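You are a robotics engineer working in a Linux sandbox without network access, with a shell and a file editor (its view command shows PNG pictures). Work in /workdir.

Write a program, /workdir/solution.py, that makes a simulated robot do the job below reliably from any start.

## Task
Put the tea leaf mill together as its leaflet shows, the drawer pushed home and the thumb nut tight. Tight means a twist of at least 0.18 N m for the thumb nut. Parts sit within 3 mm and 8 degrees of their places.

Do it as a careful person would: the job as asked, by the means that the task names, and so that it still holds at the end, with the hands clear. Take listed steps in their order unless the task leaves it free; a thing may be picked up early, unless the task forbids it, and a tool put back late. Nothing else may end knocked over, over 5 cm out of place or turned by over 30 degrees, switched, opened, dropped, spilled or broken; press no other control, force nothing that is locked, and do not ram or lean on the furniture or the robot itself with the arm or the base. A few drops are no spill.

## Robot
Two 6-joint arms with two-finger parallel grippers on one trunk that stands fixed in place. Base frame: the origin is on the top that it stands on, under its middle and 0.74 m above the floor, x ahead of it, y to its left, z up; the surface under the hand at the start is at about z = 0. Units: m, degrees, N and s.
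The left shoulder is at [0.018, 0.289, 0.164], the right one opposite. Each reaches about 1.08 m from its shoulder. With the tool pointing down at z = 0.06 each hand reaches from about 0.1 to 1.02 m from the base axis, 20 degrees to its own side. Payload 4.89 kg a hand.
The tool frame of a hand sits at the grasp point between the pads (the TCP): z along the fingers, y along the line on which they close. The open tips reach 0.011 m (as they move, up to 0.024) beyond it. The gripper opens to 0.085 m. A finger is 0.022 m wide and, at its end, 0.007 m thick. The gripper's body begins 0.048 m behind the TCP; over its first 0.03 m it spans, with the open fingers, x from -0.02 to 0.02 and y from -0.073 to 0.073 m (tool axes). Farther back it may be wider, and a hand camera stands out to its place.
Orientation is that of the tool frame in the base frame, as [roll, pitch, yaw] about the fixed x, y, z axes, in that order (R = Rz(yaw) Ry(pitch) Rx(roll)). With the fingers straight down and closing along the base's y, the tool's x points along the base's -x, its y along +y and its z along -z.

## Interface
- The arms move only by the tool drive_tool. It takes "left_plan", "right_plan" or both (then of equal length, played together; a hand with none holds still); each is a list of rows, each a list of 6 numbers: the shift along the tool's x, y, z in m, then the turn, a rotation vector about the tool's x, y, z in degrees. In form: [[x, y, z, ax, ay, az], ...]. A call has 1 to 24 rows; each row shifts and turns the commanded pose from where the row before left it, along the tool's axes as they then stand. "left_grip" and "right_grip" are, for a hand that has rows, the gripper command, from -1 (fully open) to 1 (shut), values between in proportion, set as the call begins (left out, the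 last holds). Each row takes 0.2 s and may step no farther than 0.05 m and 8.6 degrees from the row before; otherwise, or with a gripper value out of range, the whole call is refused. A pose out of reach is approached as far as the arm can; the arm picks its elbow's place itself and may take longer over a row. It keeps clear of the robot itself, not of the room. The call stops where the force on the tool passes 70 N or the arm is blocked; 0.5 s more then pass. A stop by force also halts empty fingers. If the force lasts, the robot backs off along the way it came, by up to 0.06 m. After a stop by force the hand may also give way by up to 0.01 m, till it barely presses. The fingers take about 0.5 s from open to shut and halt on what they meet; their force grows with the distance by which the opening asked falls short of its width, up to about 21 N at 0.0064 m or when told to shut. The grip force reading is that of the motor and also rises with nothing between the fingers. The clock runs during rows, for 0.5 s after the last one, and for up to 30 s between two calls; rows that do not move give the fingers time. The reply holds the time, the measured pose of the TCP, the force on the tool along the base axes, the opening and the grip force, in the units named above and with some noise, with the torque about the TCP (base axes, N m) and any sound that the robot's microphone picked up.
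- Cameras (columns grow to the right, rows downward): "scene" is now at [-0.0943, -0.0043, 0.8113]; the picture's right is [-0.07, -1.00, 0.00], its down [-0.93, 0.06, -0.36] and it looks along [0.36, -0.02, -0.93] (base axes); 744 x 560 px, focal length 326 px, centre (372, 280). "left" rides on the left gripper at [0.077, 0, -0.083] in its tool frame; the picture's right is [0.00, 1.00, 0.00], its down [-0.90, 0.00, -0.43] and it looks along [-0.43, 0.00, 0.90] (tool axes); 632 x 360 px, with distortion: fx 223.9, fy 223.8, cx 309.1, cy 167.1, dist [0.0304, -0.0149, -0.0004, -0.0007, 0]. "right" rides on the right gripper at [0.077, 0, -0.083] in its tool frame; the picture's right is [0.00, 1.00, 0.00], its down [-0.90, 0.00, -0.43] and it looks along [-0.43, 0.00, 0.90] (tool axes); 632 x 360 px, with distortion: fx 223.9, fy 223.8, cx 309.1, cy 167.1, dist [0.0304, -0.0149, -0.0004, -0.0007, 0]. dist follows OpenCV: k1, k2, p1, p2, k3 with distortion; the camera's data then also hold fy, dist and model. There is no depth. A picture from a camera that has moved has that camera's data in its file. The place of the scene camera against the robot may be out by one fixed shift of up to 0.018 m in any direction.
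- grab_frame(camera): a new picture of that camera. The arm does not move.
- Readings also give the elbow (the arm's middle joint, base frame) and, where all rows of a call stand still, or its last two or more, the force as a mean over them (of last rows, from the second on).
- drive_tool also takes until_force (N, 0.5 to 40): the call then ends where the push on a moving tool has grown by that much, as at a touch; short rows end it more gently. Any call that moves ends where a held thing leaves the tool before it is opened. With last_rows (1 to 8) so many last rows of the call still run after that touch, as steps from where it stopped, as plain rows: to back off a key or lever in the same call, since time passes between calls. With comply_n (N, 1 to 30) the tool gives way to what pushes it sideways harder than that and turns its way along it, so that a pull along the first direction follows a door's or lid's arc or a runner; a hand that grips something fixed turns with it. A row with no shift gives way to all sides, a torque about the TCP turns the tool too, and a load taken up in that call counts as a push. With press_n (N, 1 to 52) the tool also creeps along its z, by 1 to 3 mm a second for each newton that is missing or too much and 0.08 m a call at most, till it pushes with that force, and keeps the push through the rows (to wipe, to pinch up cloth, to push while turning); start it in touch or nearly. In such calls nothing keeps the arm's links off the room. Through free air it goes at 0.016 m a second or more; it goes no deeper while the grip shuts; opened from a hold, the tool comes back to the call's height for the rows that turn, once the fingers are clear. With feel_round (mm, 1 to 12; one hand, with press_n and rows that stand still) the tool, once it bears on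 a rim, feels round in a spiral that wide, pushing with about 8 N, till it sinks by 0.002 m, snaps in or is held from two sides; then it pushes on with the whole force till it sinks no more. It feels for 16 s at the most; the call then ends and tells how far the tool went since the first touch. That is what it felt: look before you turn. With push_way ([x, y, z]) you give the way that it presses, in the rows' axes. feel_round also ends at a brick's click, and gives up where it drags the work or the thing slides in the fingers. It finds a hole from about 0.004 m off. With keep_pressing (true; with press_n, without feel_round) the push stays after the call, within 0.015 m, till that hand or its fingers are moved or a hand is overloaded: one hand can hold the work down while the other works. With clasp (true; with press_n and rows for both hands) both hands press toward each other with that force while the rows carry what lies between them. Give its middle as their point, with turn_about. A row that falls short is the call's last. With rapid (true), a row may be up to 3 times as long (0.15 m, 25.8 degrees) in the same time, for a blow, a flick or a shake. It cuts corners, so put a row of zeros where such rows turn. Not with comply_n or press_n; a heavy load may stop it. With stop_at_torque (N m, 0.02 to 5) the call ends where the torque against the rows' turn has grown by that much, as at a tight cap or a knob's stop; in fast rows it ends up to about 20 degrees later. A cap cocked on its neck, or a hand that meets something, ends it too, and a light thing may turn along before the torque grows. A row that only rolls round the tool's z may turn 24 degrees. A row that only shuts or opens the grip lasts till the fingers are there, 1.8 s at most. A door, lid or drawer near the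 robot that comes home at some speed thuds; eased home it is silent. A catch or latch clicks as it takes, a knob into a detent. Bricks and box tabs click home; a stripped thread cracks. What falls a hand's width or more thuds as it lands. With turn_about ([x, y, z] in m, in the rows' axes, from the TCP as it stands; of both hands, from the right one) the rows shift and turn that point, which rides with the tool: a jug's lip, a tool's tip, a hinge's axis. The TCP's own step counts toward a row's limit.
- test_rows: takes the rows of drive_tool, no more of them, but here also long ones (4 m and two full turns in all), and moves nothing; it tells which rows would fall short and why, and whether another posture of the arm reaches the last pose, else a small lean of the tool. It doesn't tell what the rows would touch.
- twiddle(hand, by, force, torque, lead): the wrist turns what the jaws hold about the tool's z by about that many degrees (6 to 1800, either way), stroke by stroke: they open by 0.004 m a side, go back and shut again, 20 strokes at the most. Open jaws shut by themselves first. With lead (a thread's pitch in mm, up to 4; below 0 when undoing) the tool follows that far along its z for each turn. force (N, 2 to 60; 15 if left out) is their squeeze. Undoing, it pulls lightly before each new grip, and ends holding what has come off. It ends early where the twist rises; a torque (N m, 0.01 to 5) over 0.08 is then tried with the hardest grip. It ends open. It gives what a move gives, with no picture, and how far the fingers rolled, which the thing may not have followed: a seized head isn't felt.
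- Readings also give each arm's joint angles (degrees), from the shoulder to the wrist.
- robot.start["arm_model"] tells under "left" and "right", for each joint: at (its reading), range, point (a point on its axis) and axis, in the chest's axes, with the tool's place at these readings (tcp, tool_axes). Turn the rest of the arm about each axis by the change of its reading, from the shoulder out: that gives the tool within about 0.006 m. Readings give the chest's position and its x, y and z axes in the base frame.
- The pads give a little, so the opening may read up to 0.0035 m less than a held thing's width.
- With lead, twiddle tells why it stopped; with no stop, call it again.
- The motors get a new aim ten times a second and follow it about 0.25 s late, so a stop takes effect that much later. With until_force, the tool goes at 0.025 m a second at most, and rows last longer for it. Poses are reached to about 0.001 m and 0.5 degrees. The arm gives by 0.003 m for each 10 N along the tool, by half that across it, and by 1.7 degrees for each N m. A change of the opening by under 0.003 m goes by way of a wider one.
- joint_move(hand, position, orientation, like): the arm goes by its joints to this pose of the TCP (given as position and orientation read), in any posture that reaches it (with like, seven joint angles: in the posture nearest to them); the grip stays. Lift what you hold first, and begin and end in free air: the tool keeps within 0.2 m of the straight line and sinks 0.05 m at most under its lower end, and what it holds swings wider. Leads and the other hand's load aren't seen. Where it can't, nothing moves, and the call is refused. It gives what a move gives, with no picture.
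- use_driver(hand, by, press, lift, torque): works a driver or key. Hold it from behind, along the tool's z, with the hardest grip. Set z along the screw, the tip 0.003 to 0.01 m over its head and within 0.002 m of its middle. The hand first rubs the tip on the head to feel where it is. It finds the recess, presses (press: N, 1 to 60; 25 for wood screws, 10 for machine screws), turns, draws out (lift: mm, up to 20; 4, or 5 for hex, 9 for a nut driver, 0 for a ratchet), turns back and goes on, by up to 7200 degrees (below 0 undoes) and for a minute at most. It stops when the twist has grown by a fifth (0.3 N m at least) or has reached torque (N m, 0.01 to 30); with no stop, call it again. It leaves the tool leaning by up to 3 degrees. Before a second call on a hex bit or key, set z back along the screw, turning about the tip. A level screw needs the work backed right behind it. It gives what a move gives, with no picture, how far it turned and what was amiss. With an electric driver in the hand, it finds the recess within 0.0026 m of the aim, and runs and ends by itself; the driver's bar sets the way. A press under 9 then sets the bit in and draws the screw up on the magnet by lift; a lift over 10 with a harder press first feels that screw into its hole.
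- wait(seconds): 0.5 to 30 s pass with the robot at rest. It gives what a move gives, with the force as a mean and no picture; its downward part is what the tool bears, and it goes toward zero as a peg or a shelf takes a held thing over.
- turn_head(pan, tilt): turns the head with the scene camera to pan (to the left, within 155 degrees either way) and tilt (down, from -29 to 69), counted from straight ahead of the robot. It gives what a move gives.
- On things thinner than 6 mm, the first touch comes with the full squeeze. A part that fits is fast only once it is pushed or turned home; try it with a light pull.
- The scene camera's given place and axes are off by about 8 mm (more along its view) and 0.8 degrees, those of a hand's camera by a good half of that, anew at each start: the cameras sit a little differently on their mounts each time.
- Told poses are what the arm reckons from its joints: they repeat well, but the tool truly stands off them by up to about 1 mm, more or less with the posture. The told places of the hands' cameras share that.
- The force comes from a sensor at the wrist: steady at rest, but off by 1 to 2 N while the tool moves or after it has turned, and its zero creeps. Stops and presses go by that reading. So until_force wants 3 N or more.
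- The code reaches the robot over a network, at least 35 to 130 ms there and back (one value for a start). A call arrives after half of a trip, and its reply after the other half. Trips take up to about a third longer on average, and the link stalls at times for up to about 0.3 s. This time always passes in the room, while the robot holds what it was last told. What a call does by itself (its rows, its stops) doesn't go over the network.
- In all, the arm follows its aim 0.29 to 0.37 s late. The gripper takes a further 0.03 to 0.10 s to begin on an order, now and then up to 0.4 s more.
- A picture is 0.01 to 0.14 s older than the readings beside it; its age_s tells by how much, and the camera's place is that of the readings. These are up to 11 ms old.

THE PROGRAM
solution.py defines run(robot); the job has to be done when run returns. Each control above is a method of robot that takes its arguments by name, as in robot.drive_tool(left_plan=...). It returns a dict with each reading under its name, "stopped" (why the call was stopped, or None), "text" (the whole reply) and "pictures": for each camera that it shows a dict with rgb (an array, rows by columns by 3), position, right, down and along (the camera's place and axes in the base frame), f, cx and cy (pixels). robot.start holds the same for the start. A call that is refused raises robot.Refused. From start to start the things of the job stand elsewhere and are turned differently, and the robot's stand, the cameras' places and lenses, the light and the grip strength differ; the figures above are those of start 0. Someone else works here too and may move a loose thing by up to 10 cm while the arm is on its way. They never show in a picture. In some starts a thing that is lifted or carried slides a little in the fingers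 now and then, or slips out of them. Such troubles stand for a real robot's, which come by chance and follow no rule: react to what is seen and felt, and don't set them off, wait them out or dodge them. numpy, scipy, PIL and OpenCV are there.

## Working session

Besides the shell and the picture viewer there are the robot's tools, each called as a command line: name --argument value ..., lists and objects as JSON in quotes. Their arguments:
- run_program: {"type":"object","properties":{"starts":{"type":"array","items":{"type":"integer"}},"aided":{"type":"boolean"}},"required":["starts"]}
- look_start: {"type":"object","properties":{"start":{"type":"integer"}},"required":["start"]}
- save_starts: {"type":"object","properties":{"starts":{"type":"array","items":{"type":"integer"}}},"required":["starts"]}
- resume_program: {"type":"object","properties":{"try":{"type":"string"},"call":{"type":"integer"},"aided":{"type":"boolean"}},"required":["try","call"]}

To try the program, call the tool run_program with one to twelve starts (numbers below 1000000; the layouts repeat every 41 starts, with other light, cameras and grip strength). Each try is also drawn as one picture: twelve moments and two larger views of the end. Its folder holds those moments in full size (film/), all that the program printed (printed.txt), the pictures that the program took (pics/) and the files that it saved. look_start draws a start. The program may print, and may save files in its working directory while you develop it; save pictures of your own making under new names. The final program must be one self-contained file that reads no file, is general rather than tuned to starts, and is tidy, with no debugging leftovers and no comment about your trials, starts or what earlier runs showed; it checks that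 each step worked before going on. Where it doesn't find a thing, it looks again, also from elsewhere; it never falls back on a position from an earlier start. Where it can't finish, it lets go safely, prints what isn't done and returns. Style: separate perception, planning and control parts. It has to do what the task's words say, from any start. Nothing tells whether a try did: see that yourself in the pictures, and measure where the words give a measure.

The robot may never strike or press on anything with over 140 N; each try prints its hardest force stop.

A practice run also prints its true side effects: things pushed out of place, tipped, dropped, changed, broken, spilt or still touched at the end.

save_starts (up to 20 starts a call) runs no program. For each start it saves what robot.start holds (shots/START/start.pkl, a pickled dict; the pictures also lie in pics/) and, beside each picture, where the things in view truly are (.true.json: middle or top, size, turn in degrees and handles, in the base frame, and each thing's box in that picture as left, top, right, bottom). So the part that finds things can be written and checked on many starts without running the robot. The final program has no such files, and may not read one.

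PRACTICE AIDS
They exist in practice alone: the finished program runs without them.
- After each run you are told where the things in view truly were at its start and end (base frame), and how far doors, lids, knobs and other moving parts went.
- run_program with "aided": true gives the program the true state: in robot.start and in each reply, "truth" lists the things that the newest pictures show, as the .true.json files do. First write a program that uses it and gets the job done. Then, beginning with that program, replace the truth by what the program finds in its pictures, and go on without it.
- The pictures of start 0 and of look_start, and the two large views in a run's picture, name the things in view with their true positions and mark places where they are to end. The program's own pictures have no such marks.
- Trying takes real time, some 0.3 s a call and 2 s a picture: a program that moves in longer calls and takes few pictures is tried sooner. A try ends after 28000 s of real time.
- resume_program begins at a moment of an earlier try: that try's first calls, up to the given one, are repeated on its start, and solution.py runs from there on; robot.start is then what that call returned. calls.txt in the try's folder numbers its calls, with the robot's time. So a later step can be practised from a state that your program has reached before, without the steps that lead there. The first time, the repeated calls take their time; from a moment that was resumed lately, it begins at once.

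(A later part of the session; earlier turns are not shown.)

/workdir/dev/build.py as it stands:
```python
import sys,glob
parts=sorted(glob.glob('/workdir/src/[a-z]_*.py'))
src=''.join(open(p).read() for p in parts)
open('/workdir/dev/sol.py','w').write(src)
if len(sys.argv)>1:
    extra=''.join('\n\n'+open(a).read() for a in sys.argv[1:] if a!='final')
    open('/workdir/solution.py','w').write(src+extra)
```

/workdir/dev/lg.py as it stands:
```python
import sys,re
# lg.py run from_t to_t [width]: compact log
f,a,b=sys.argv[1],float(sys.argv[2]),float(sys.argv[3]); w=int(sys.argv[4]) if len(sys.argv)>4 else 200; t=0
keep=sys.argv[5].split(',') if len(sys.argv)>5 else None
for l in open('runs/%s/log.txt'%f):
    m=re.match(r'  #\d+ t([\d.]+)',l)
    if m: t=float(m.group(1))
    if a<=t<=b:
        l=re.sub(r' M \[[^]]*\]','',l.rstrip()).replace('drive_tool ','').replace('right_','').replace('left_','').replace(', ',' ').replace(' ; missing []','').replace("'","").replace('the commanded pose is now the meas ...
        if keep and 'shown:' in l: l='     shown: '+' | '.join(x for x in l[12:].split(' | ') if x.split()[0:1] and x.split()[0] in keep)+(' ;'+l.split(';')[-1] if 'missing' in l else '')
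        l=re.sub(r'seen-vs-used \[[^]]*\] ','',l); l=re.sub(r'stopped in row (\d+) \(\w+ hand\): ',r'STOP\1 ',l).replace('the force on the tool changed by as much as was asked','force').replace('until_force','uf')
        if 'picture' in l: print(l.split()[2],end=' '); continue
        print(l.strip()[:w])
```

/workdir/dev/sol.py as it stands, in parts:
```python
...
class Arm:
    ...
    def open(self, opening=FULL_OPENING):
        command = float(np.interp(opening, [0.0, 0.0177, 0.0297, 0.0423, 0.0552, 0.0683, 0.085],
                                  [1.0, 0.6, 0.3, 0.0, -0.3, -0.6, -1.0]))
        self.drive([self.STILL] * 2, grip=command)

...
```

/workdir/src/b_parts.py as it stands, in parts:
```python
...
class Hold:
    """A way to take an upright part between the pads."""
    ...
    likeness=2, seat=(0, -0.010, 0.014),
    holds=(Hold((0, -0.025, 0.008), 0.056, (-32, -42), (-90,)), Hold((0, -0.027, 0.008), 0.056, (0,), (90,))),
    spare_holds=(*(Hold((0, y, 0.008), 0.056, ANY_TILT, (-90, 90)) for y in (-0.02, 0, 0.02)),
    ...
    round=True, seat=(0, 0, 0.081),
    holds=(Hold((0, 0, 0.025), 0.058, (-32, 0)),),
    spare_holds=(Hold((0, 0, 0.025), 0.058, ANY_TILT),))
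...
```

```bash
cd /workdir; python3 dev/lg.py 018_start17 329 800 200 base,hopper,lid,crank,nut | cut -c1-200 | grep -v "^v[0-9]* shown: *$" | awk 'NR<=400' | head -270
```

```text
#161 t331.0 r 6 rows  [396.0 11.3 240.7 118.3 -22.0] F [0.2 0.5 -0.4] o 0.0
#162 t335.1 r 17 rows  [348.2 11.3 257.0 0.3 1.0] F [5.5 -0.9 0.3] o 0.0
v044 shown: base c0.69 s0.78 v0.3 e[0.5 0.5] y0.6 | hopper c0.82 s0.89 v1.0 e[1.1 0.7] | lid c0.87 s0.95 v1.0 e[2.0 0.3] | crank c0.79 s0.85 v1.0 e[1.9 -0.8] y0.6 | nut c0.93 s0.96 v1.0 e[1.7 -0.8]
>> take right [367.0 30.0 47.0 -0.0 -32.0] score 0.015 copper hopper
#164 t337.8 r 6 rows  [403.3 28.9 224.9 -0.1 -32.0] F [4.3 -0.6 -0.1] o 0.0
#165 t339.5 r 2 rows {grip: -0.93} [403.3 28.8 224.8 -0.1 -32.0] F [4.3 -0.8 0.2] o 0.082
v045 shown: base c0.52 s0.89 v0.9 e[-0.2 0.2] y0.5 | hopper c0.87 s0.78 v1.0 e[1.1 1.1] | lid c0.90 s0.90 v1.0 e[1.6 1.1] | crank c0.82 s0.85 v1.0 e[1.6 0.1] y0.2 | nut c0.92 s0.98 v1.0 e[1.4 0.5]
#167 t345.4 r 24 rows {uf: 5.0} [402.5 30.8 107.8 -0.1 -32.2] F [0.0 -0.1 0.3] o 0.082
#168 t346.2 r 1 rows {uf: 5.0} [404.0 30.5 106.6 -0.0 -31.8] F [0.5 -0.1 -0.1] o 0.082
#169 t348.1 r 6 rows {uf: 5.0} [393.5 30.3 89.6 -0.1 -32.0] F [0.2 0.1 -0.1] o 0.082
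v046 shown: hopper c0.92 s1.00 v1.0 e[1.6 1.0] | crank c0.70 s0.80 v1.0 e[1.8 0.7] y0.6
#171 t351.6 r 11 rows {uf: 5.0} [367.2 29.6 47.3 -0.1 -32.2] F [-0.5 -0.7 0.1] o 0.082
#172 t353.1 r 3 rows {grip: 1.0} [367.3 29.5 47.4 -0.1 -32.2] F [-0.2 -0.5 0.5] o 0.0576
v047 load: FIRST s0.94 n258 change [0.0 0.0 0.0 0.0 0.0 0.0] true-used [-1.6 0.7 -0.0] tilt 0
shown:
#174 t354.9 r 3 rows  [367.1 29.6 57.3 -0.1 -31.8] F [0.3 -0.2 -0.6] o 0.0576
#175 t356.8 r 6 rows  [398.4 29.6 107.8 -0.1 -31.8] F [-0.4 -0.6 -0.7] o 0.0576
#176 t358.7 r 6 rows  [404.0 29.7 224.9 0.3 -32.2] F [-0.3 -0.2 -0.9] o 0.0576
>> put_on right [206.0 -54.0 128.0 -0.0 -32.0] score 0.015 copper hopper
#177 t361.1 r 8 rows  [267.4 -61.9 278.8 -1.0 -35.4] F [0.5 -0.1 -0.6] o 0.0576
#178 t362.6 r 4 rows  [206.6 -53.1 248.2 -0.2 -32.2] F [0.1 -0.3 -0.4] o 0.0576
v048 load:  s0.92 n256 change [0.0 -0.3 0.5 -0.0 -0.1 -0.0] true-used [-0.9 0.5 -0.3] tilt 0
shown: nut c0.98 s1.00 v0.4 e[1.1 0.9]
#180 t363.8 r 1 rows  [206.6 -53.6 247.8 0.3 -31.8] F [0.2 -0.5 -0.3] o 0.0576
#181 t365.7 r 6 rows {uf: 5.0} [206.4 -53.6 224.6 -0.2 -32.3] F [-0.1 0.5 -0.7] o 0.0576
v049 load:  s0.92 n252 change [-0.0 -0.0 0.8 0.0 0.1 0.0] true-used [-1.5 -0.2 -1.0] tilt 0
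shown: nut c0.96 s1.00 v0.7 e[1.1 1.1]
PRINT Setback: the leaf mill base is not where it was
>> get_clear
>> seek leaf mill base
#183 t367.9 r 6 rows  [157.2 -54.6 257.9 0.1 1.2] F [1.0 0.0 -1.2] o 0.0576
v050 load:  s0.97 n255 change [-0.0 -0.2 0.2 0.0 0.2 0.0] true-used [-14.2 -0.4 -18.9] tilt 33
shown: base c0.73 s0.87 v0.6 e[0.0 0.5] y0.5 | lid c0.87 s0.97 v0.9 e[0.9 1.2] | crank c0.62 s0.89 v0.4 e[1.2 -0.4] y0.6 | nut c0.96 s0.97 v1.0 e[1.3 0.3]
>> put_on right [206.0 -53.0 128.0 0.0 -32.0] score 0.015 copper hopper
#185 t370.9 r 6 rows  [206.5 -53.3 246.2 0.2 -32.0] F [-0.2 0.3 -0.6] o 0.0576
v051 load:  s0.95 n256 change [-0.2 -0.0 0.7 -0.0 -0.0 -0.0] true-used [-1.7 0.4 -0.5] tilt 0
shown: nut c0.96 s1.00 v0.6 e[1.0 1.1]
#187 t372.1 r 1 rows  [206.5 -53.4 246.2 0.1 -31.9] F [-0.5 -0.3 -0.6] o 0.0576
#188 t373.9 r 6 rows {uf: 5.0} [206.5 -53.0 225.7 -0.4 -31.9] F [0.1 0.0 -0.5] o 0.0576
v052 load:  s0.94 n256 change [-0.2 -0.2 0.5 -0.0 0.2 0.0] true-used [-0.8 0.2 -0.8] tilt 0
shown: nut c0.92 s1.00 v0.7 e[0.8 1.3]
PRINT Setback: the leaf mill base is not where it was
>> get_clear
>> seek leaf mill base
#190 t376.2 r 6 rows  [158.0 -54.0 256.6 -0.1 1.0] F [1.1 -0.1 -0.9] o 0.0568
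v053 load:  s0.98 n249 change [-0.1 0.0 -1.8 0.0 1.3 0.0] true-used [-13.9 -0.0 -18.8] tilt 32
shown: base c0.73 s0.86 v0.6 e[0.4 0.8] y0.4 | lid c0.88 s0.97 v0.8 e[1.3 1.4] | crank c0.62 s0.93 v0.4 e[1.7 -0.2] y0.4 | nut c0.93 s0.95 v1.0 e[1.6 0.5]
>> put_on right [206.0 -53.0 130.0 0.0 -31.0] score 0.015 copper hopper
#192 t378.8 r 5 rows  [205.5 -52.7 249.2 0.0 -30.9] F [0.2 0.2 -1.1] o 0.0568
v054 load:  s0.93 n251 change [-0.1 -0.2 -2.0 -0.0 1.0 0.0] true-used [-1.7 -0.1 -0.7] tilt 0
shown: nut c0.97 s1.00 v0.6 e[1.2 1.3]
#194 t380.0 r 1 rows  [206.7 -53.5 249.0 0.0 -30.9] F [0.2 0.1 -0.8] o 0.0568
#195 t381.9 r 6 rows {uf: 5.0} [205.7 -52.8 227.8 0.0 -30.9] F [0.3 -0.4 0.2] o 0.0568
v055 load:  s0.95 n249 change [-0.2 -0.2 -1.4 0.0 1.2 0.0] true-used [-1.9 -0.1 -0.9] tilt 0
shown: nut c0.93 s1.00 v0.9 e[1.1 1.3]
PRINT Setback: the leaf mill base is not where it was
>> get_clear
>> seek leaf mill base
#197 t384.0 r 5 rows  [158.1 -53.5 257.0 -0.1 0.8] F [1.6 -0.7 -0.7] o 0.0568
v056 load:  s0.97 n257 change [-0.5 -0.0 -1.8 0.0 1.3 0.0] true-used [-14.5 -0.2 -18.9] tilt 32
shown: base c0.73 s0.86 v0.6 e[0.0 0.6] y0.4 | lid c0.84 s0.95 v0.8 e[0.8 1.4] | crank c0.62 s0.88 v0.4 e[1.1 -0.3] y0.8 | nut c0.94 s0.94 v1.0 e[1.3 0.5]
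>> put_on right [206.0 -53.0 130.0 0.0 -31.0] score 0.015 copper hopper
#199 t386.8 r 5 rows  [205.2 -52.3 249.3 0.0 -30.6] F [0.4 -0.2 -0.1] o 0.0568
v057 load:  s0.94 n256 change [-0.4 -0.4 -1.9 -0.0 1.2 0.0] true-used [-1.4 0.9 -0.9] tilt 0
shown: nut c0.95 s1.00 v0.7 e[1.2 1.0]
#201 t388.0 r 1 rows  [206.4 -52.6 248.9 0.0 -30.8] F [0.4 0.0 -0.2] o 0.0568
#202 t389.9 r 6 rows {uf: 5.0} [205.8 -53.7 227.4 0.0 -30.8] F [-0.1 -0.1 -0.2] o 0.0568
v058 load:  s0.94 n252 change [-0.4 -0.3 -1.6 0.0 1.3 0.0] true-used [-0.9 -0.2 -1.3] tilt 0
shown: nut c0.95 s1.00 v0.9 e[0.7 0.9]
PRINT Setback: the leaf mill base is not where it was
>> get_clear
>> seek leaf mill base
#204 t391.9 r 5 rows  [157.5 -53.0 257.0 -0.2 0.6] F [1.4 -0.6 -0.8] o 0.0568
v059 load:  s0.97 n247 change [-0.2 -0.0 -1.6 0.0 1.3 0.0] true-used [-13.9 0.3 -19.1] tilt 32
shown: base c0.77 s0.89 v0.6 e[0.3 0.6] y0.4 | lid c0.89 s0.92 v0.8 e[1.3 1.1] | crank c0.63 s0.93 v0.4 e[1.4 -0.4] y0.9 | nut c0.95 s0.97 v1.0 e[1.4 0.2]
>> put_on right [206.0 -53.0 130.0 0.0 -31.0] score 0.015 copper hopper
#206 t394.6 r 5 rows  [206.1 -53.0 248.8 0.3 -30.5] F [0.0 -0.3 -0.5] o 0.0568
v060 load:  s0.92 n266 change [-0.8 -0.4 -4.1 -0.0 1.9 0.0] true-used [-1.1 0.4 -0.1] tilt 0
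shown: nut c0.94 s1.00 v0.9 e[0.9 1.1]
#208 t395.9 r 1 rows  [206.0 -53.2 249.5 -0.1 -30.2] F [0.2 -0.6 -0.6] o 0.0568
#209 t397.5 r 5 rows {uf: 5.0} [205.7 -53.3 229.9 -0.1 -30.0] F [0.1 0.9 -0.6] o 0.0568
v061 load:  s0.89 n266 change [-0.6 -0.1 -4.1 -0.0 1.9 0.0] true-used [-1.3 0.1 -1.2] tilt 0
shown: base c0.49 s0.91 v0.2 e[-0.0 1.0] y0.4 | nut c0.93 s1.00 v1.0 e[0.7 0.8]
#211 t399.2 r 2 rows  [205.6 -53.1 225.1 -0.2 -29.7] F [0.3 0.3 -0.5] o 0.0568
#212 t403.9 r 20 rows {uf: 10} [204.3 -53.0 136.5 0.4 -30.5] F [-0.2 0.4 -0.1] o 0.0568 STOP20 force; the commanded pose now lies on the rows line as far along as the tool got {STOP20 "force; the comm
v062 load:  s0.86 n264 change [0.8 -0.1 -7.2 0.0 1.6 0.0] true-used [-1.0 0.2 -0.8] tilt 0
shown: base c0.68 s0.82 v0.3 e[0.7 1.1] y0.4 | nut c0.87 s0.95 v0.9 e[1.2 1.0]
#214 t405.8 r 2 rows {grip: -0.74} [205.3 -52.4 136.5 0.4 -30.5] F [-0.5 0.4 -0.2] o 0.0744
#215 t407.9 r 7 rows  [204.7 -53.3 249.5 0.4 -30.5] F [-0.2 0.2 -0.8] o 0.0744
>> check copper hopper
#216 t412.8 r 21 rows  [236.8 -74.1 243.8 146.3 15.9] F [-4.9 2.5 -1.6] o 0.0744
v063 shown: base c0.48 s0.88 v1.0 e[0.3 1.2] y0.2
seat: copper hopper s0.84 n146 [-0.1 -0.1 2.4 -0.0 -0.0 0.1] true [0.3 1.4 0.0 0.0 0.0 136.0] tilt 0
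>> take right [404.0 -368.0 38.0 150.0 0.0] score 0.015 hopper lid
#218 t416.8 r 10 rows  [404.5 -368.6 223.8 149.9 0.3] F [-5.2 2.3 -0.8] o 0.0744
#219 t418.1 r 2 rows {grip: -0.11} [404.5 -368.5 223.8 149.9 0.2] F [-5.1 2.3 -0.8] o 0.0472
v064 shown: lid c0.94 s0.98 v1.0 e[0.5 0.7] | crank c0.89 s0.91 v0.5 e[1.8 -1.8] y2.0 | nut c0.98 s0.94 v1.0 e[-0.2 0.6]
#221 t423.8 r 24 rows {uf: 5.0} [405.0 -368.0 111.3 149.9 0.2] F [-0.1 -1.1 0.0] o 0.0472
#222 t424.9 r 2 rows {uf: 5.0} [403.7 -368.7 107.9 149.9 -0.5] F [0.0 0.2 -0.3] o 0.0472
#223 t426.6 r 5 rows {uf: 5.0} [403.4 -367.7 88.1 150.4 0.3] F [-0.4 -0.1 -0.1] o 0.0472
v065 shown: lid c0.94 s0.91 v1.0 e[0.1 0.7] | nut c0.89 s0.98 v0.9 e[-0.7 0.6]
#225 t430.2 r 12 rows {uf: 5.0} [402.8 -368.6 36.9 149.9 -0.1] F [-0.4 0.1 0.1] o 0.0472
#226 t431.7 r 3 rows {grip: 1.0} [402.8 -368.6 37.1 149.9 -0.1] F [-0.3 0.0 0.0] o 0.024
v066 load: FIRST s0.91 n190 change [0.0 0.0 0.0 0.0 0.0 0.0] true-used [0.2 -0.2 -0.0] tilt 0
shown:
#228 t434.0 r 4 rows  [402.7 -368.5 47.6 149.9 -0.4] F [0.3 0.4 -0.5] o 0.024
#229 t435.7 r 5 rows  [402.7 -368.5 108.5 149.9 0.1] F [-0.3 0.4 -0.5] o 0.024
#230 t437.6 r 6 rows  [403.5 -367.6 224.4 149.9 -0.1] F [0.1 0.1 -0.9] o 0.024
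>> put_on right [202.0 -53.0 162.0 150.0 -0.0] score 0.015 hopper lid
#231 t439.8 r 7 rows  [322.9 -281.5 272.7 149.9 -0.1] F [0.2 -0.4 -0.3] o 0.024
#232 t442.9 r 12 rows  [202.8 -52.7 236.4 149.9 -0.1] F [0.0 0.2 -0.6] o 0.024
v067 load:  s0.86 n154 change [-0.0 -0.1 -0.2 -0.1 0.6 -0.0] true-used [0.1 -0.2 -0.1] tilt 0
shown: base c0.54 s0.81 v0.8 e[1.0 0.7] y0.5
#234 t444.6 r 1 rows  [203.1 -52.8 236.3 149.9 -0.6] F [-0.1 -0.1 -0.5] o 0.024
#235 t446.4 r 6 rows {uf: 5.0} [202.5 -53.1 216.3 149.9 -0.5] F [0.3 -0.2 0.0] o 0.024
v068 load:  s0.91 n160 change [-0.1 -0.3 -0.3 0.2 0.2 -0.0] true-used [0.4 -0.4 0.1] tilt 0
shown: base c0.56 s0.81 v0.7 e[0.7 0.7] y0.4
#237 t448.5 r 2 rows  [202.3 -53.4 211.6 149.9 -0.1] F [0.2 0.0 0.7] o 0.024
#238 t451.6 r 12 rows {uf: 10} [202.0 -52.9 162.0 149.9 -0.0] F [-4.5 -2.4 4.9] o 0.024
#239 t453.3 r 2 rows {grip: 0.08} [202.0 -52.9 161.9 149.9 -0.0] F [0.0 0.1 -0.4] o 0.0388
#240 t455.0 r 5 rows  [201.9 -53.1 235.2 149.9 -0.3] F [0.2 0.5 -0.7] o 0.0388
>> check hopper lid
#241 t456.5 r 4 rows  [236.6 -76.0 274.6 146.6 15.9] F [0.0 0.9 -1.1] o 0.0388
v069 shown: base c0.62 s0.89 v1.0 e[0.1 1.5] y0.1
seat: hopper lid s0.88 n134 [0.1 -0.2 0.2 -0.0 0.0 0.0] true [0.8 0.6 0.0 0.0 0.0 -82.0] tilt 0
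>> take right [309.0 -225.0 26.0 33.0 0.0] score 0.014 mill crank
#243 t461.2 r 16 rows  [309.2 -223.9 225.5 32.8 -0.1] F [4.1 -1.1 0.6] o 0.0388
#244 t462.5 r 2 rows {grip: -0.04} [309.3 -224.1 225.4 33.0 -0.1] F [3.9 -1.1 0.4] o 0.044
v070 shown: base c0.67 s0.87 v1.0 e[-0.1 1.0] y0.5 | crank c0.92 s0.97 v1.0 e[0.9 -0.4] y0.6
#246 t468.5 r 24 rows {uf: 5.0} [307.6 -222.0 105.1 32.0 -0.2] F [-0.3 -0.3 0.2] o 0.044
#247 t469.8 r 3 rows {uf: 5.0} [308.0 -222.7 96.2 31.5 0.3] F [-0.1 0.4 -0.2] o 0.044
#248 t471.7 r 6 rows {uf: 5.0} [307.1 -223.1 76.4 31.5 -0.2] F [0.3 0.0 0.2] o 0.044
v071 shown: base c0.60 s0.75 v0.6 e[0.3 4.3] y0.3 | crank c0.74 s0.97 v1.0 e[1.4 0.3] y0.4 | nut c0.95 s0.99 v1.0 e[1.3 0.3]
#250 t475.7 r 12 rows {uf: 5.0} [308.0 -223.0 25.6 31.5 -0.2] F [0.1 0.3 0.2] o 0.044
#251 t477.3 r 3 rows {grip: 1.0} [308.0 -223.0 25.5 31.5 0.2] F [-0.4 -0.3 0.0] o 0.02
v072 load: FIRST s0.87 n111 change [0.0 0.0 0.0 0.0 0.0 0.0] true-used [-1.6 -0.0 0.0] tilt 0
shown: nut c0.84 s0.94 v0.9 e[1.3 0.9]
#253 t479.2 r 4 rows  [309.0 -222.5 36.0 31.5 -0.3] F [0.1 -0.1 -1.1] o 0.02
#254 t480.9 r 5 rows  [307.9 -222.5 96.1 31.5 -0.1] F [0.2 0.1 -0.9] o 0.0
#255 t481.7 r 7 rows  [307.9 -222.5 96.1 31.5 -0.1] F [0.2 -0.2 0.1] o 0.0 STOP1 the held thing left the tool;  {STOP1 the held thing left the tool; }
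PRINT Setback: STOP1 the held thing left the tool;
>> get_clear
#256 t487.2 r 24 rows {uf: 12} [308.0 -222.4 216.2 31.5 -0.1] F [-0.4 0.0 -0.7] o 0.0
#257 t488.4 r 3 rows {uf: 12} [307.7 -222.5 225.7 31.5 -0.1] F [1.0 0.4 0.5] o 0.0
>> seek mill crank
#258 t490.2 r 5 rows  [264.1 -222.3 256.3 0.0 0.9] F [2.2 -0.6 0.6] o 0.0
v073 shown: base c0.67 s0.87 v1.0 e[0.1 0.5] y0.5 | crank c0.94 s0.90 v1.0 e[0.7 0.3] y-0.4 | nut c0.96 s1.00 v1.0 e[0.7 0.4]
>> take right [292.0 -227.0 26.0 48.0 0.0] score 0.015 mill crank
#260 t493.3 r 7 rows  [291.9 -227.1 224.9 47.8 0.1] F [-0.7 0.4 0.0] o 0.0
#261 t494.8 r 2 rows {grip: -0.04} [292.0 -227.1 224.6 47.8 0.1] F [-0.5 0.3 -0.1] o 0.0444
v074 shown: base c0.67 s0.85 v1.0 e[0.0 1.1] y0.5 | crank c0.95 s0.98 v1.0 e[0.9 0.3] y-0.1
#263 t500.8 r 24 rows {uf: 5.0} [292.3 -227.0 107.3 47.8 0.1] F [0.1 0.6 0.3] o 0.0444
#264 t502.2 r 4 rows {uf: 5.0} [292.1 -227.0 96.6 47.8 0.1] F [-0.1 -0.4 0.0] o 0.0444
#265 t504.1 r 6 rows {uf: 5.0} [292.6 -226.8 75.9 47.8 0.1] F [-0.7 0.0 0.1] o 0.0444
v075 shown: base c0.64 s0.82 v0.6 e[-0.9 5.7] y0.3 | crank c0.80 s0.99 v1.0 e[1.2 0.8] y-0.2 | nut c0.88 s0.96 v1.0 e[1.4 0.6]
#267 t507.4 r 11 rows {uf: 5.0} [292.7 -226.9 25.3 47.8 -0.3] F [0.2 0.1 0.5] o 0.0444
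#268 t509.1 r 3 rows {grip: 1.0} [292.7 -226.9 25.3 47.8 -0.3] F [-0.1 0.4 0.2] o 0.02
v076 load: FIRST s0.99 n114 change [0.0 0.0 0.0 0.0 0.0 0.0] true-used [-1.4 -0.6 0.0] tilt 0
shown: base c0.78 s0.68 v0.3 e[-1.8 5.8] y1.7 | nut c0.87 s0.92 v1.0 e[1.1 0.9]
#270 t511.4 r 4 rows  [292.0 -226.1 36.3 47.8 0.1] F [0.3 0.1 -1.4] o 0.02
#271 t513.5 r 5 rows  [292.3 -225.8 95.8 47.8 0.2] F [0.4 -0.1 -0.8] o 0.0 STOP5 the held thing left the tool;  {STOP5 the held thing left the tool; }
PRINT Setback: STOP5 the held thing left the tool;
>> get_clear
#272 t519.0 r 24 rows {uf: 12} [291.5 -225.9 216.0 47.8 0.2] F [-0.4 0.3 0.1] o 0.0
#273 t520.2 r 3 rows {uf: 12} [292.9 -226.1 224.6 47.8 0.2] F [-0.5 0.2 0.5] o 0.0
>> seek mill crank
#274 t522.4 r 7 rows  [248.5 -226.5 257.0 -0.0 1.1] F [2.8 -0.6 0.2] o 0.0
v077 shown: base c0.68 s0.87 v1.0 e[-0.0 0.8] y0.4 | crank c0.93 s0.93 v1.0 e[0.4 0.8] y0.1 | nut c0.99 s0.96 v1.0 e[0.5 0.4]
>> take right [290.0 -228.0 26.0 45.0 0.0] score 0.015 mill crank
#276 t525.8 r 7 rows  [289.5 -227.5 224.6 44.9 -0.1] F [-0.1 0.0 0.7] o 0.0
#277 t527.0 r 2 rows {grip: -0.04} [289.5 -227.5 224.6 44.9 -0.1] F [0.0 0.0 0.7] o 0.0448
v078 shown: base c0.65 s0.83 v1.0 e[-0.0 1.3] y0.3 | crank c0.95 s0.95 v1.0 e[0.8 0.8] y0.3
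#279 t533.0 r 24 rows {uf: 5.0} [288.9 -227.3 107.1 45.4 -0.1] F [0.1 -0.2 -0.4] o 0.0448
#280 t534.5 r 4 rows {uf: 5.0} [290.2 -227.7 96.3 45.4 -0.1] F [0.0 0.2 0.5] o 0.0448
#281 t536.4 r 6 rows {uf: 5.0} [289.4 -228.1 75.8 45.4 0.3] F [0.1 -0.1 -0.4] o 0.0448
v079 shown: base c0.61 s0.81 v0.6 e[-1.1 5.9] y0.3 | crank c0.78 s0.98 v1.0 e[0.9 1.3] y0.3 | nut c0.94 s0.98 v1.0 e[1.1 0.7]
#283 t540.2 r 11 rows {uf: 5.0} [290.3 -227.5 26.3 45.4 0.3] F [-0.3 0.4 0.2] o 0.0448
#284 t541.7 r 3 rows {grip: 1.0} [290.4 -227.4 26.6 45.4 0.1] F [-0.3 0.2 0.8] o 0.02
v080 load: FIRST s0.94 n117 change [0.0 0.0 0.0 0.0 0.0 0.0] true-used [-0.9 -1.3 -0.0] tilt 0
shown: base c0.71 s0.69 v0.3 e[-1.3 6.1] y1.6 | nut c0.87 s0.92 v1.0 e[1.4 0.9]
#286 t543.8 r 3 rows  [290.3 -227.6 35.7 45.4 -0.1] F [0.0 0.2 -1.0] o 0.02
#287 t545.6 r 6 rows  [290.3 -226.8 95.7 44.9 -0.1] F [-0.2 -0.2 -0.9] o 0.02
#288 t547.7 r 7 rows  [289.2 -228.2 225.0 45.4 -0.1] F [-0.3 0.1 -0.8] o 0.02
>> put_on right [201.0 -48.0 174.0 58.0 -0.0] score 0.015 mill crank
#289 t550.5 r 10 rows  [201.6 -47.1 226.8 57.7 0.3] F [-0.6 0.6 -0.5] o 0.02
v081 load:  s0.96 n119 change [0.6 0.4 -0.7 -0.0 -1.7 -0.0] true-used [-1.3 -2.1 0.5] tilt 0
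shown: base c0.62 s0.86 v1.0 e[0.7 1.4] y1.6
#291 t552.0 r 2 rows  [202.7 -52.6 226.5 57.6 -1.7] F [-1.2 0.7 -0.4] o 0.02
#292 t553.8 r 6 rows {uf: 5.0} [203.7 -52.3 205.5 57.6 -2.0] F [0.4 -0.8 -0.3] o 0.02
v082 load:  s0.96 n119 change [1.6 0.5 -2.0 -0.0 -2.5 0.4] true-used [-1.4 -1.7 -0.9] tilt 2
shown: base c0.62 s0.83 v0.9 e[0.1 0.8] y0.4
#294 t555.5 r 2 rows {uf: 5.0} [201.8 -53.3 207.1 56.1 -2.5] F [0.4 0.1 -0.7] o 0.02
v083 load:  s0.90 n117 change [0.2 -0.0 0.4 -0.0 -2.0 0.3] true-used [-0.5 -1.0 -3.9] tilt 2
shown: base c0.61 s0.87 v0.9 e[0.4 0.8] y0.4
#296 t557.0 r 2 rows {uf: 5.0} [203.7 -52.1 203.7 56.1 -2.1] F [-0.4 -0.5 -0.6] o 0.02
v084 load:  s0.91 n117 change [0.1 0.1 0.3 -0.0 -2.1 0.4] true-used [-0.5 -1.2 -3.5] tilt 2
shown: base c0.61 s0.84 v0.9 e[0.4 1.0] y0.4
#298 t558.5 r 2 rows  [202.7 -53.0 200.3 56.1 -2.1] F [0.0 -0.3 -0.2] o 0.02
#299 t560.6 r 7 rows {uf: 10} [203.3 -52.2 174.2 55.6 -1.9] F [-0.8 -0.4 5.2] o 0.02
#300 t562.3 r 2 rows {grip: 0.15} [203.3 -52.1 174.2 55.6 -1.9] F [-0.2 0.1 -0.4] o 0.0364
#301 t563.8 r 4 rows  [203.4 -52.3 224.1 55.6 -1.9] F [-0.2 0.4 -0.3] o 0.0364
>> check mill crank
#302 t567.2 r 13 rows  [256.4 -44.6 303.3 146.5 16.0] F [-2.8 1.5 -1.4] o 0.0364
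v085 shown: base c0.63 s0.84 v1.0 e[0.3 1.1] y0.1
seat: mill crank s0.86 n161 [-0.2 -0.0 1.9 0.0 3.1 -2.3] true [1.8 0.5 -9.0 0.0 0.0 0.0] tilt 8
>> take right [317.0 -354.0 29.0 150.0 0.0] score 0.011 thumb nut
#304 t570.8 r 10 rows  [317.6 -354.5 225.5 149.7 0.1] F [-2.6 1.2 -1.0] o 0.0364
#305 t572.0 r 2 rows {grip: -0.23} [317.6 -354.4 225.5 150.2 0.1] F [-3.4 1.5 -0.9] o 0.0524
v086 shown: nut c0.97 s0.86 v1.0 e[0.6 1.3]
#307 t577.8 r 24 rows {uf: 5.0} [317.6 -353.7 108.0 149.7 -0.1] F [0.4 -0.3 0.6] o 0.0524
#308 t579.1 r 3 rows {uf: 5.0} [316.6 -354.4 98.2 150.3 -0.0] F [0.0 -0.5 0.0] o 0.0524
#309 t580.8 r 5 rows {uf: 5.0} [316.2 -353.4 78.9 149.8 -0.0] F [0.1 0.5 0.0] o 0.0524
v087 shown: nut c0.95 s0.91 v1.0 e[-0.6 1.3]
#311 t584.2 r 12 rows {uf: 5.0} [316.0 -354.3 28.5 149.8 0.2] F [0.1 -0.2 0.3] o 0.0524
#312 t585.8 r 3 rows {grip: 1.0} [316.0 -354.3 28.5 149.8 0.2] F [0.2 0.0 0.3] o 0.0276
v088 load: FIRST s0.97 n67 change [0.0 0.0 0.0 0.0 0.0 0.0] true-used [0.8 0.0 -0.0] tilt 1
shown:
#314 t587.6 r 4 rows  [315.1 -353.7 38.7 150.3 -0.1] F [-0.3 -0.3 -1.1] o 0.0276
#315 t589.3 r 5 rows  [315.0 -353.7 98.8 150.3 -0.0] F [0.2 0.0 -0.9] o 0.0276
#316 t591.4 r 7 rows  [317.0 -354.1 224.6 149.7 -0.1] F [0.1 0.1 -1.2] o 0.0276
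>> put_on right [202.0 -53.0 187.0 49.0 0.0] score 0.014 thumb nut
#317 t594.9 r 14 rows  [201.0 -53.0 225.9 49.4 0.1] F [2.9 -1.5 -0.4] o 0.0276
v089 load:  s0.95 n66 change [-0.7 -0.6 0.3 0.3 -0.9 0.0] true-used [-0.1 -1.3 -0.7] tilt 2
shown: base c0.62 s0.79 v1.0 e[0.4 0.5] y0.4
#319 t597.3 r 1 rows  [201.8 -55.0 225.8 48.9 0.7] F [3.3 -0.7 -0.5] o 0.0276
#320 t599.0 r 5 rows {uf: 5.0} [202.0 -55.3 206.1 48.9 0.7] F [-0.4 -0.2 -0.2] o 0.0276
v090 load:  s0.94 n68 change [-0.9 -0.6 0.2 0.3 -1.0 0.0] true-used [-0.2 -1.5 -0.8] tilt 1
shown: base c0.64 s0.81 v0.9 e[-0.1 0.6] y0.5
#322 t600.5 r 2 rows  [202.2 -55.0 202.7 48.9 0.7] F [-0.1 -0.1 -0.5] o 0.0276
#323 t601.8 r 4 rows {uf: 5} [201.9 -55.1 198.3 48.9 0.7] F [-0.6 0.8 -0.2] o 0.0276 STOP3 force; the commanded pose now lies on the rows line as far along as the tool got {STOP3 "force; the commanded
v091 load:  s0.97 n69 change [-0.8 -0.5 0.0 0.5 -1.1 0.0] true-used [-0.1 -1.6 -0.8] tilt 1
shown: base c0.64 s0.80 v0.9 e[0.1 0.8] y0.5
#325 t610.1 r 2 rows {press_n: 8 feel_round: 3} [201.5 -53.4 192.3 49.0 0.6] F [2.7 -0.8 0.0] o 0.0272 STOP2 it sank and bears again or is held from two sides;  {the right tool went since the first to
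TEXT t: 610.1 | the right tool went since the first touch: [-0.0003 0.0009 -0.0048] | STOP2 it sank and bears again or is held from two sides;
>> tighten
#326 t673.0 twiddle r 0 rows {by: 1800 force: 15 torque: 0.25 lead: 1.0} [200.9 -53.8 189.0 -100.9 -0.8] F [6.8 -2.5 0.8] o 0.0416  {fingers rolled: 1050.0 strokes: 7}
TEXT t: 673.0 | fingers rolled: 1050.0 | strokes: 7
#327 t732.4 twiddle r 0 rows {by: 1800 force: 15 torque: 0.25 lead: 1.0} [200.6 -54.2 186.2 -101.2 -1.1] F [7.2 -2.7 0.8] o 0.0416  {fingers rolled: 900.0 strokes: 6}
TEXT t: 732.4 | fingers rolled: 900.0 | strokes: 6
#328 t766.2 twiddle r 0 rows {by: 1800 force: 15 torque: 0.25 lead: 1.0} [200.7 -54.3 185.0 53.1 0.9] F [-0.1 -0.3 -0.5] o 0.0416 the twist at the wrist rose to the torque asked for {fingers rolled: 2
TEXT t: 766.2 | fingers rolled: 229.0 | strokes: 4 | stopped: the twist at the wrist rose to the torque asked for
#329 t767.3 r 2 rows {grip: -0.04} [200.7 -54.3 185.1 53.1 0.9] F [0.2 0.1 -0.4] o 0.0444
#330 t768.6 r 3 rows  [200.3 -54.6 224.9 53.1 0.9] F [0.3 -0.5 -1.3] o 0.0444
>> check thumb nut
#331 t771.9 r 13 rows  [236.4 -75.3 303.3 146.7 16.0] F [-2.8 1.3 -1.9] o 0.0444
v092 shown: base c0.61 s0.89 v1.0 e[0.6 0.6] y-0.1
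seat: thumb nut s0.86 n56 [-0.1 -0.1 1.6 -0.0 -0.0 0.0] true [0.0 0.0 1.0 -0.0 -0.0 -166.0] tilt 0
>> check powder drawer
#333 t774.0 r 3 rows  [246.0 -85.0 230.3 144.9 4.4] F [-2.3 1.4 -1.4] o 0.0444
v093 shown: base c0.57 s0.89 v0.9 e[0.6 0.6] y-0.2
seat: powder drawer s0.81 n52 [-0.1 -0.7 -0.0 -0.0 -0.0 -0.1] true [-0.7 0.5 0.0 0.0 0.0 0.0] tilt 0
calls 
```

```bash
cd /workdir; cat dev/t_hold.py dev/data.py dev/mock.py dev/show.py; cat dev/x_c1.py; ls runs/018_start13; cat runs/018_start13/printed.txt | head -30
```

```text
from data import *
def apparent(view,part,in_tool,width):
    place=view.hand*in_tool
    pivot=np.abs(view.hand.R[:,1]@place.R)
    (b,),_=fit_edges([view],[Body(part.shape,place,(*(5-3*pivot),*(5*pivot[:2]),0 if part.round else 2))],reach=0.005)
    return b
for r in sorted(glob.glob('runs/017_*')):
    fs=sorted(glob.glob(r+'/v*.pkl'))
    for f,g in zip(fs,fs[1:]+fs[-1:]):
        d=load(f)
        if d['load'] or load(g)['load']:
            v,W=logged(f)
            if DRAWER not in v.inview or v.raw[DRAWER]['tilt']>10: continue
            T=v.hand.inverse()*v.truth[DRAWER]
            if not d['load'] or d['step']=='take': prior=T
            b=apparent(v,DRAWER,prior,0.056)
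            print(f[9:],d['step'],'held' if d['load'] else 'down','z%.0f'%(v.hand.p[2]*1e3),'s%.2f'%b.support,'app-true',tw(v.truth[DRAWER].inverse()*b.place).round(1),'tilt',v.raw[DRAWER]['tilt'],'true-prior',tw(prior.inverse()*T).round(1)[:3])
        if int(f[-7:-4])>30: break
from truth import *
from mont import mont
import glob,os
_m=load('/workdir/shots/0/start.pkl'); LINK={h:Linkage(_m['arm_model'][h],np.array(_m['chest position'])) for h in SIDES}
class _L: pass
def view_of(f,offset=None):
    d=load(f); side=d.get('side','right'); l=_L(); l.readings=d['last']; arms={h:Arm(l,h,LINK[h]) for h in SIDES}
    caps=[*MAST,*arm_capsules(LINK[side],arms[side].state)[:6],*arm_capsules(LINK[OTHER[side]],arms[OTHER[side]].state)]
    v=View(d['pic'],arms[side].frame,arms[side].opening,caps,offset); v.side=side; v.name=f[5:-4]
    T={**d.get('known',{}),**{t['name']:t for t in d['truth'] or []}}
    v.truth={BYNAME[n]:true_place(t) for n,t in T.items()}; v.raw={BYNAME[n]:t for n,t in T.items()}; v.inview=[BYNAME[t['name']] for t in d['truth'] or []]
    return v
RUNS=sorted(glob.glob('runs/014_*'),key=lambda p:int(p.split('start')[1]))
def bgr(v,g=0.7): return (255*(v.rgb[...,::-1]/255.)**g).astype(np.uint8).copy()
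def crop(v,shape,place,others=(),size=300,pad=12,dots=True,tag=''):
    P,N=outline(v,Body(shape,place),[Body(shape,place),*others],2.0); uv=v.project(place(P)); all_=v.project(place(shape.vertices))
    c=(all_.min(0)+all_.max(0))/2; r=(all_.max(0)-all_.min(0)).max()/2+pad; k=size/(2*r)
    A=np.array([[k,0,size/2-k*c[0]],[0,k,size/2-k*c[1]]]); im=cv2.warpAffine(bgr(v),A,(size,size),flags=cv2.INTER_CUBIC)
    if len(P) and dots:
        o,s=edges_near(v,uv,N,1.5)
        for p,oo,ss in zip(uv@A[:,:2].T+A[:,2],o,s): cv2.circle(im,tuple(int(round(x)) for x in p),1,(0,255,0) if ss>2.5 and abs(oo)<.9 else (0,0,255),-1)
    cv2.putText(im,tag,(3,12),0,0.4,(0,255,255),1)
    return im
def tw(F): return np.r_[F.p*1000,Rotation.from_matrix(F.R).as_rotvec(degrees=True)]
def logged(f):
    """view + world as the program had them"""
    d=load(f); m=d['mount'] and Frame(*d['mount']); v=view_of(f,m)
    W=World(); W.table=d['table']; W.fitted=tuple(BYNAME[n] for n in d['fitted'])
    for n,p in d['places'].items(): W.put(BYNAME[n],Frame(*p))
    v.step=d['step']; v.load=None
    if d['load']:
        part=BYNAME[d['load'][0]]; v.load=W.loads[v.side]=Load(part,Hold((0,0,0),d['load'][2],()),Frame(*d['load'][1]))
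    return v,W
"""Kinematic mock: runs Job with perfect perception, to test the planning."""
import sol
from truth import *
import sys,time,traceback
class Refused(Exception): pass
class Robot:
    Refused=Refused
    def __init__(s,n,seed):
        d=load(f'/workdir/shots/{n}/start.pkl'); s.r={k:v for k,v in d.items() if k!='pictures'}; s.start=s.r; s.T=true_world(shot_things(n)).places; s.wall=EDGES[n]+0.02; s.t=0; s.calls=0
        s.rng=np.random.default_rng(seed*100+n); s.seed=seed; s.held=None; s.ev=[]
        for t in SEARCH_ORDER:
            if t not in s.T: s.T[t]=Frame.upright(0.4,-0.4); s.ev.append('made-up '+t.name)
    def shove(s,t):
        for _ in range(200):
            P=s.T[t]; Q=Frame.upright(*(P.p+heading(s.rng.uniform(0,360))*s.rng.uniform(.05,.1)),P.yaw+s.rng.uniform(-15,15)); pts=Q(t.shape.vertices)
            if min(thing_distance(o,p.local(pts)).min() for o,p in s.T.items() if o is not t)>0.02 and pts[:,0].min()>0.06 and pts[:,1].max()<s.wall-.06 and min(np.linalg.norm((pts-(0.018,y,0))[:,:2],axis=1).min() for y in(-.289,.289))>.1: s.T[t]=Q; s.ev.append('shove '+t.name.split()[-1]); return
    def frame(s,h): return Frame(s.r[h+'_position'],Rotation.from_euler('xyz',s.r[h+'_orientation'],degrees=True).as_matrix())
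    def drive_tool(s,**k):
        h='left' if 'left_plan' in k else 'right'; F=s.frame(h); s.calls+=1
        for row in k[h+'_plan']:
            assert np.linalg.norm(row[:3])<=.05 and np.linalg.norm(row[3:])<=8.6,row
            F=F*Frame(row[:3],Rotation.from_rotvec(row[3:],degrees=True).as_matrix())
        s.t+=.7+.2*len(k[h+'_plan']); s.r=dict(s.r); s.r[h+'_position']=F.p; s.r[h+'_orientation']=Rotation.from_matrix(F.R).as_euler('xyz',degrees=True); s.r['stopped']=None
        if s.held and s.held[0]==h: s.T[s.held[1]]=F*s.held[2]
        if h+'_grip' in k:
            g=k[h+'_grip']; s.r[h+'_opening']=float(np.interp(-g,[-1,-.6,-.3,0,.3,.6,1],[0.0,0.0177,0.0297,0.0423,0.0552,0.0683,0.085]))
            if g==1 and s.want: t,w=s.want; s.want=None; s.held=(h,t,F.inverse()*s.T[t]); s.r[h+'_opening']=w
            elif g<1 and s.held:
                t=s.held[1]; s.held=None; s.T[t]=Frame.upright(*s.T[t].p[:2],0,s.T[t].yaw)
        return s.r
    def twiddle(s,**k): return {**s.r,'stopped':'torque asked'}
class V:
    def __init__(s,frame): s.frame=frame
    def table_bounds(s): return np.array([[-.09,-.55],[.73,R.wall-.02]])
def _view(self,side): return V(self.hands.arms[side].frame*Frame(CAMERA_IN_TOOL,np.array([[0,1,0],[-.9,0,-.43],[-.43,0,.9]]).T))
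def _take_in(world,view,held=()):
    shown={}
    def inview(t,P): q=view.frame.local(P(t.shape.samples[0])); return np.mean((q[:,2]>0)&(abs(q[:,0]/q[:,2])<1.3)&(abs(q[:,1]/q[:,2]-.06)<.8))>.3
    for t in filter(world.loose,SEARCH_ORDER):
        if inview(t,R.T[t]): world.put(t,R.T[t]); shown[t]=Body(t.shape,R.T[t])
        elif t in world.places and inview(t,world.places[t]): del world.places[t]
    return shown
sol.Eyes.view=_view; sol.take_in=_take_in; sol.follow_load=lambda v,l:None; sol.calibrate=lambda w,v:Frame(); sol.slot_signs=lambda v,m:0; sol.front_of=lambda s:0
sol.find_leaflet=lambda v:R.T[LEAFLET]; sol.seat_check=lambda v,w,p:(Body(p.shape,w.seat(p),support=1,points=100,colour=1,share=1),Frame())
sol.print=lambda *a:R.ev.append('!'+' '.join(map(str,a)).replace('Setback: ',''))
def wrapm(cls,name,f):
    g=getattr(cls,name)
    def h(self,*a,**k): f(self,*a,**k); return g(self,*a,**k)
    setattr(cls,name,h)
def _take(self,c,l):
    R.want=(l.part,l.hold.width)
    if R.seed and l.part is R.when: R.when=None; R.shove(R.what)
    if c.side=='left' or not l.for_fitting or c.way[0][2]<.2 or c.rest[3]*LINKS[OTHER[c.side]].side<-10 and abs(c.rest-self.hands.arms[OTHER[c.side]].state).max()>.01: R.ev.append('%s:%s%s%s%s'%(l.part.name.split()[-1],c.side[0],'' if l.for_fitting else ' relay',' low' if c.way[0][2]<.2 else '',' rest%d'%c.rest[3] if c.rest[3]*LINKS[OTHER[c.side]].side<-10 else ''))
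def _turn(self,c): R.want=(MILL,.01); R.ev.append('turn %s %d'%(c.side[0],c.way[-1][3]-c.way[0][3]))
wrapm(Job,'take',_take); wrapm(Job,'turn_mill',_turn)
wrapm(Eyes,'seek',lambda s,t:R.ev.append('seek '+t.name.split()[-1]))
_m=load('/workdir/shots/0/start.pkl'); LINKS={h:Linkage(_m['arm_model'][h],np.array(_m['chest position'])) for h in SIDES}
def one(n,seed):
    global R
    R=Robot(n,seed); R.want=None; R.when=STEPS[R.rng.integers(7)] if R.rng.random()<.5 else DRAWER; R.what=MILL if R.rng.random()<.6 else R.when; t0=time.time()
    try: sol.run(R)
    except Exception: R.ev.append(traceback.format_exc()[-900:])
    print(n,'t%.0f c%d cpu%.0f'%(R.t,R.calls,time.time()-t0),' | '.join(k if len(g)==1 else '%s x%d'%(k,len(g)) for k,g in((k,list(g)) for k,g in itertools.groupby(R.ev))),flush=True)
if __name__=='__main__':
    seed=int(sys.argv[1])
    for n in (range(sys.argv[2]=='odd',40,2) if sys.argv[2] in('odd','even') else map(int,sys.argv[2:])): one(n,seed)
import sys,pickle,glob,cv2
from mont import mont
k=float(sys.argv[1]); cols=int(sys.argv[2])
fs=[f for a in sys.argv[3:] for f in sorted(glob.glob(a))]
ims=[]
for f in fs:
    im=cv2.resize(pickle.load(open(f,'rb'))['pic']['rgb'][...,::-1],None,fx=k,fy=k,interpolation=cv2.INTER_AREA if k<1 else cv2.INTER_CUBIC).copy()
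    cv2.putText(im,f[5:-4],(4,14),0,0.45,(0,255,255),1); ims.append(im)
mont(ims,cols)
def run(robot):
    np.set_printoptions(suppress=True)
    L=Lab(robot); W=L.world; H=L.hands; P=L.planner
    far=max(max(a[1],b[1])+r for a,b,r in arm_capsules(L.arms['left'].linkage,L.arms['left'].state)); W.wall=max(W.wall,far+0.015); print('wall',W.wall)
    for s in SIDES:
        a=L.arms[s]; g=a.state; g[2]=0.44; a.move(g)
    for s,y in(('left',0.25),('right',-0.25)):
        print(H.travel(s,np.array([0.36,y,0.46,0,-20])))
    for s in SIDES: L.shot(s,'survey_'+s)
    M=W.places[MILL]
    for k,(yaw,tilt) in enumerate(((0,-25),(90,-10),(-90,-10),(0,20))):
        c=P.view('right',M((0,0,0.08)),yaw,tilt,0.28); print('cal',c and np.round(c.way,3))
        if c:
            try: H.reach(c); L.shot('right','cal%d'%k)
            except Stopped as e: print('STOPPED',e)
    for part in STEPS:
        if part not in W.places: print('missing',part.name); continue
        g=next((g for side in SIDES for g in P.grasps(side,part,part.holds)),None) or next((g for side in SIDES for g in P.grasps(side,part,part.spare_holds)),None)
        print(part.name,g and (g.choice.side,np.round(g.choice.way[0],3)),L.link.readings['t'])
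        if not g: continue
        try: H.reach(g.choice); L.shot(g.choice.side,'hover_'+part.name.split()[-1])
        except Stopped as e: print('STOPPED',e)
calls.txt
film
film.png
log.txt
pics
printed.txt
solution.py
v001.pkl
v002.pkl
v003.pkl
v004.pkl
v005.pkl
v006.pkl
v007.pkl
v008.pkl
v009.pkl
v010.pkl
v011.pkl
v012.pkl
v013.pkl
v014.pkl
v015.pkl
v016.pkl
v017.pkl
v018.pkl
v019.pkl
v020.pkl
v021.pkl
v022.pkl
v023.pkl
v024.pkl
v025.pkl
v026.pkl
v027.pkl
v028.pkl
v029.pkl
v030.pkl
v031.pkl
v032.pkl
v033.pkl
v034.pkl
[120] Setback: the leaf mill base is not where it was
[147] Setback: the leaf mill base is not where it was
[174] Setback: the leaf mill base is not where it was
[200] Setback: the leaf mill base is not where it was
[227] Setback: the leaf mill base is not where it was
[254] Setback: the part met something on its way to the mill
[275] Setback: the part met something on its way to the mill
[296] Setback: the part met something on its way to the mill
[316] Setback: the part met something on its way to the mill
[336] Setback: the part met something on its way to the mill
[346] Not done: powder drawer, burr cone, burr ring, copper hopper, hopper lid, mill crank, thumb nut
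[346] end; calls 129 pictures 34 real 558 s cpu 39 s
```

```bash
cd /workdir; cp -r src src_018; python3 - <<'E'
import re
p='src/b_parts.py'; s=open(p).read()
s=s.replace("holds=(Hold((0, -0.025, 0.008), 0.056, (-32, -42), (-90,)), Hold((0, -0.027, 0.008), 0.056, (0,), (90,))),","holds=(Hold((0, -0.025, 0.008), 0.056, (-32, -42), (-90,)),),")
s=s.replace("holds=(Hold((0, 0, 0.025), 0.058, (-32, 0)),),","holds=(Hold((0, 0, 0.028), 0.058, (0,)), Hold((0, 0, 0.025), 0.058, (-32,))),")
open(p,'w').write(s)
E
python3 dev/build.py; export OMP_NUM_THREADS=1 PYTHONPATH=dev; (python3 dev/mock.py 0 even > o0.txt & python3 dev/mock.py 0 odd > o1.txt; wait); sort -n o0.txt o1.txt | cut -c1-200
```

```text
Traceback (most recent call last):
  File "/workdir/dev/mock.py", line 2, in <module>
    import sol
  File "/workdir/dev/sol.py", line 5, in <module>
    import cv2
ModuleNotFoundError: No module named 'cv2'
Traceback (most recent call last):
  File "/workdir/dev/mock.py", line 2, in <module>
    import sol
  File "/workdir/dev/sol.py", line 5, in <module>
    import cv2
ModuleNotFoundError: No module named 'cv2'
```

```bash
cd /workdir; echo $PYTHONPATH; export OMP_NUM_THREADS=1; (python3 dev/mock.py 0 even > o0.txt & python3 dev/mock.py 0 odd > o1.txt; wait); sort -n o0.txt o1.txt | cut -c1-200
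```

```text
0 t334 c154 cpu6 drawer:r low rest-30
1 t372 c158 cpu6 drawer:l | nut:l low rest30
2 t356 c161 cpu5 turn r -25 | drawer:r low rest-30
3 t420 c181 cpu8 turn r 25 | drawer:r relay low | drawer:l
4 t373 c171 cpu7 cone:r rest-30 | crank:r relay
5 t331 c147 cpu3 drawer:r low
6 t397 c174 cpu5 turn r 50 | drawer:r low rest-30 | nut:r relay
7 t357 c158 cpu4 made-up hopper lid | made-up thumb nut | turn r -50
8 t318 c146 cpu3 
9 t470 c201 cpu13 turn r -25 | drawer:l relay | nut:r relay
10 t450 c195 cpu6 turn r 25 | drawer:r relay | lid:r relay | crank:l
11 t368 c157 cpu4 crank:l low
12 t371 c166 cpu4 nut:r relay
13 t375 c164 cpu4 turn r -50 | drawer:l
14 t428 c182 cpu5 made-up copper hopper | turn r -25 | drawer:r relay | crank:l low | nut:l
15 t412 c180 cpu11 turn r -25 | drawer:r relay | cone:r rest-30
16 t437 c190 cpu5 turn r 80 | drawer:r relay | nut:r relay
17 t316 c146 cpu4 
18 t428 c183 cpu6 made-up copper hopper | turn r 25 | drawer:r relay low | drawer:l
19 t420 c182 cpu7 turn r 50 | drawer:r relay | drawer:l | lid:l low rest30
20 t357 c157 cpu4 drawer:l
21 t395 c175 cpu9 made-up thumb nut | turn r -25 | drawer:r relay | drawer:r rest-30
22 t371 c166 cpu8 turn r -50 | drawer:l low | ring:r low rest-30
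23 t383 c168 cpu6 drawer:l | crank:r relay
24 t409 c183 cpu9 turn r -50 | drawer:r relay | ring:r rest-30
25 t379 c171 cpu6 turn r 25 | drawer:r relay
26 t401 c168 cpu5 drawer:r relay
27 t405 c178 cpu7 drawer:r relay | nut:r relay
28 t387 c169 cpu7 turn r -50 | nut:l low rest30
29 t392 c169 cpu7 made-up hopper lid | turn r 80 | nut:l
30 t345 c153 cpu5 crank:l
31 t391 c165 cpu5 turn r -25 | ring:l | crank:l | nut:l
32 t372 c166 cpu8 turn r -25 | drawer:l | cone:r rest-30
33 t375 c165 cpu7 turn r -25 | nut:l low rest30
34 t400 c179 cpu10 turn r 0 | drawer:r low | crank:l low rest30 | nut:r relay
35 t395 c171 cpu8 turn r 25 | crank:l low
36 t398 c179 cpu11 cone:r rest-30 | crank:r relay rest-29 | nut:r relay rest-29
37 t419 c181 cpu8 turn r 25 | drawer:r relay | ring:l
38 t354 c158 cpu6 turn r 80
39 t394 c177 cpu7 turn r 25 | drawer:l | nut:r relay
```

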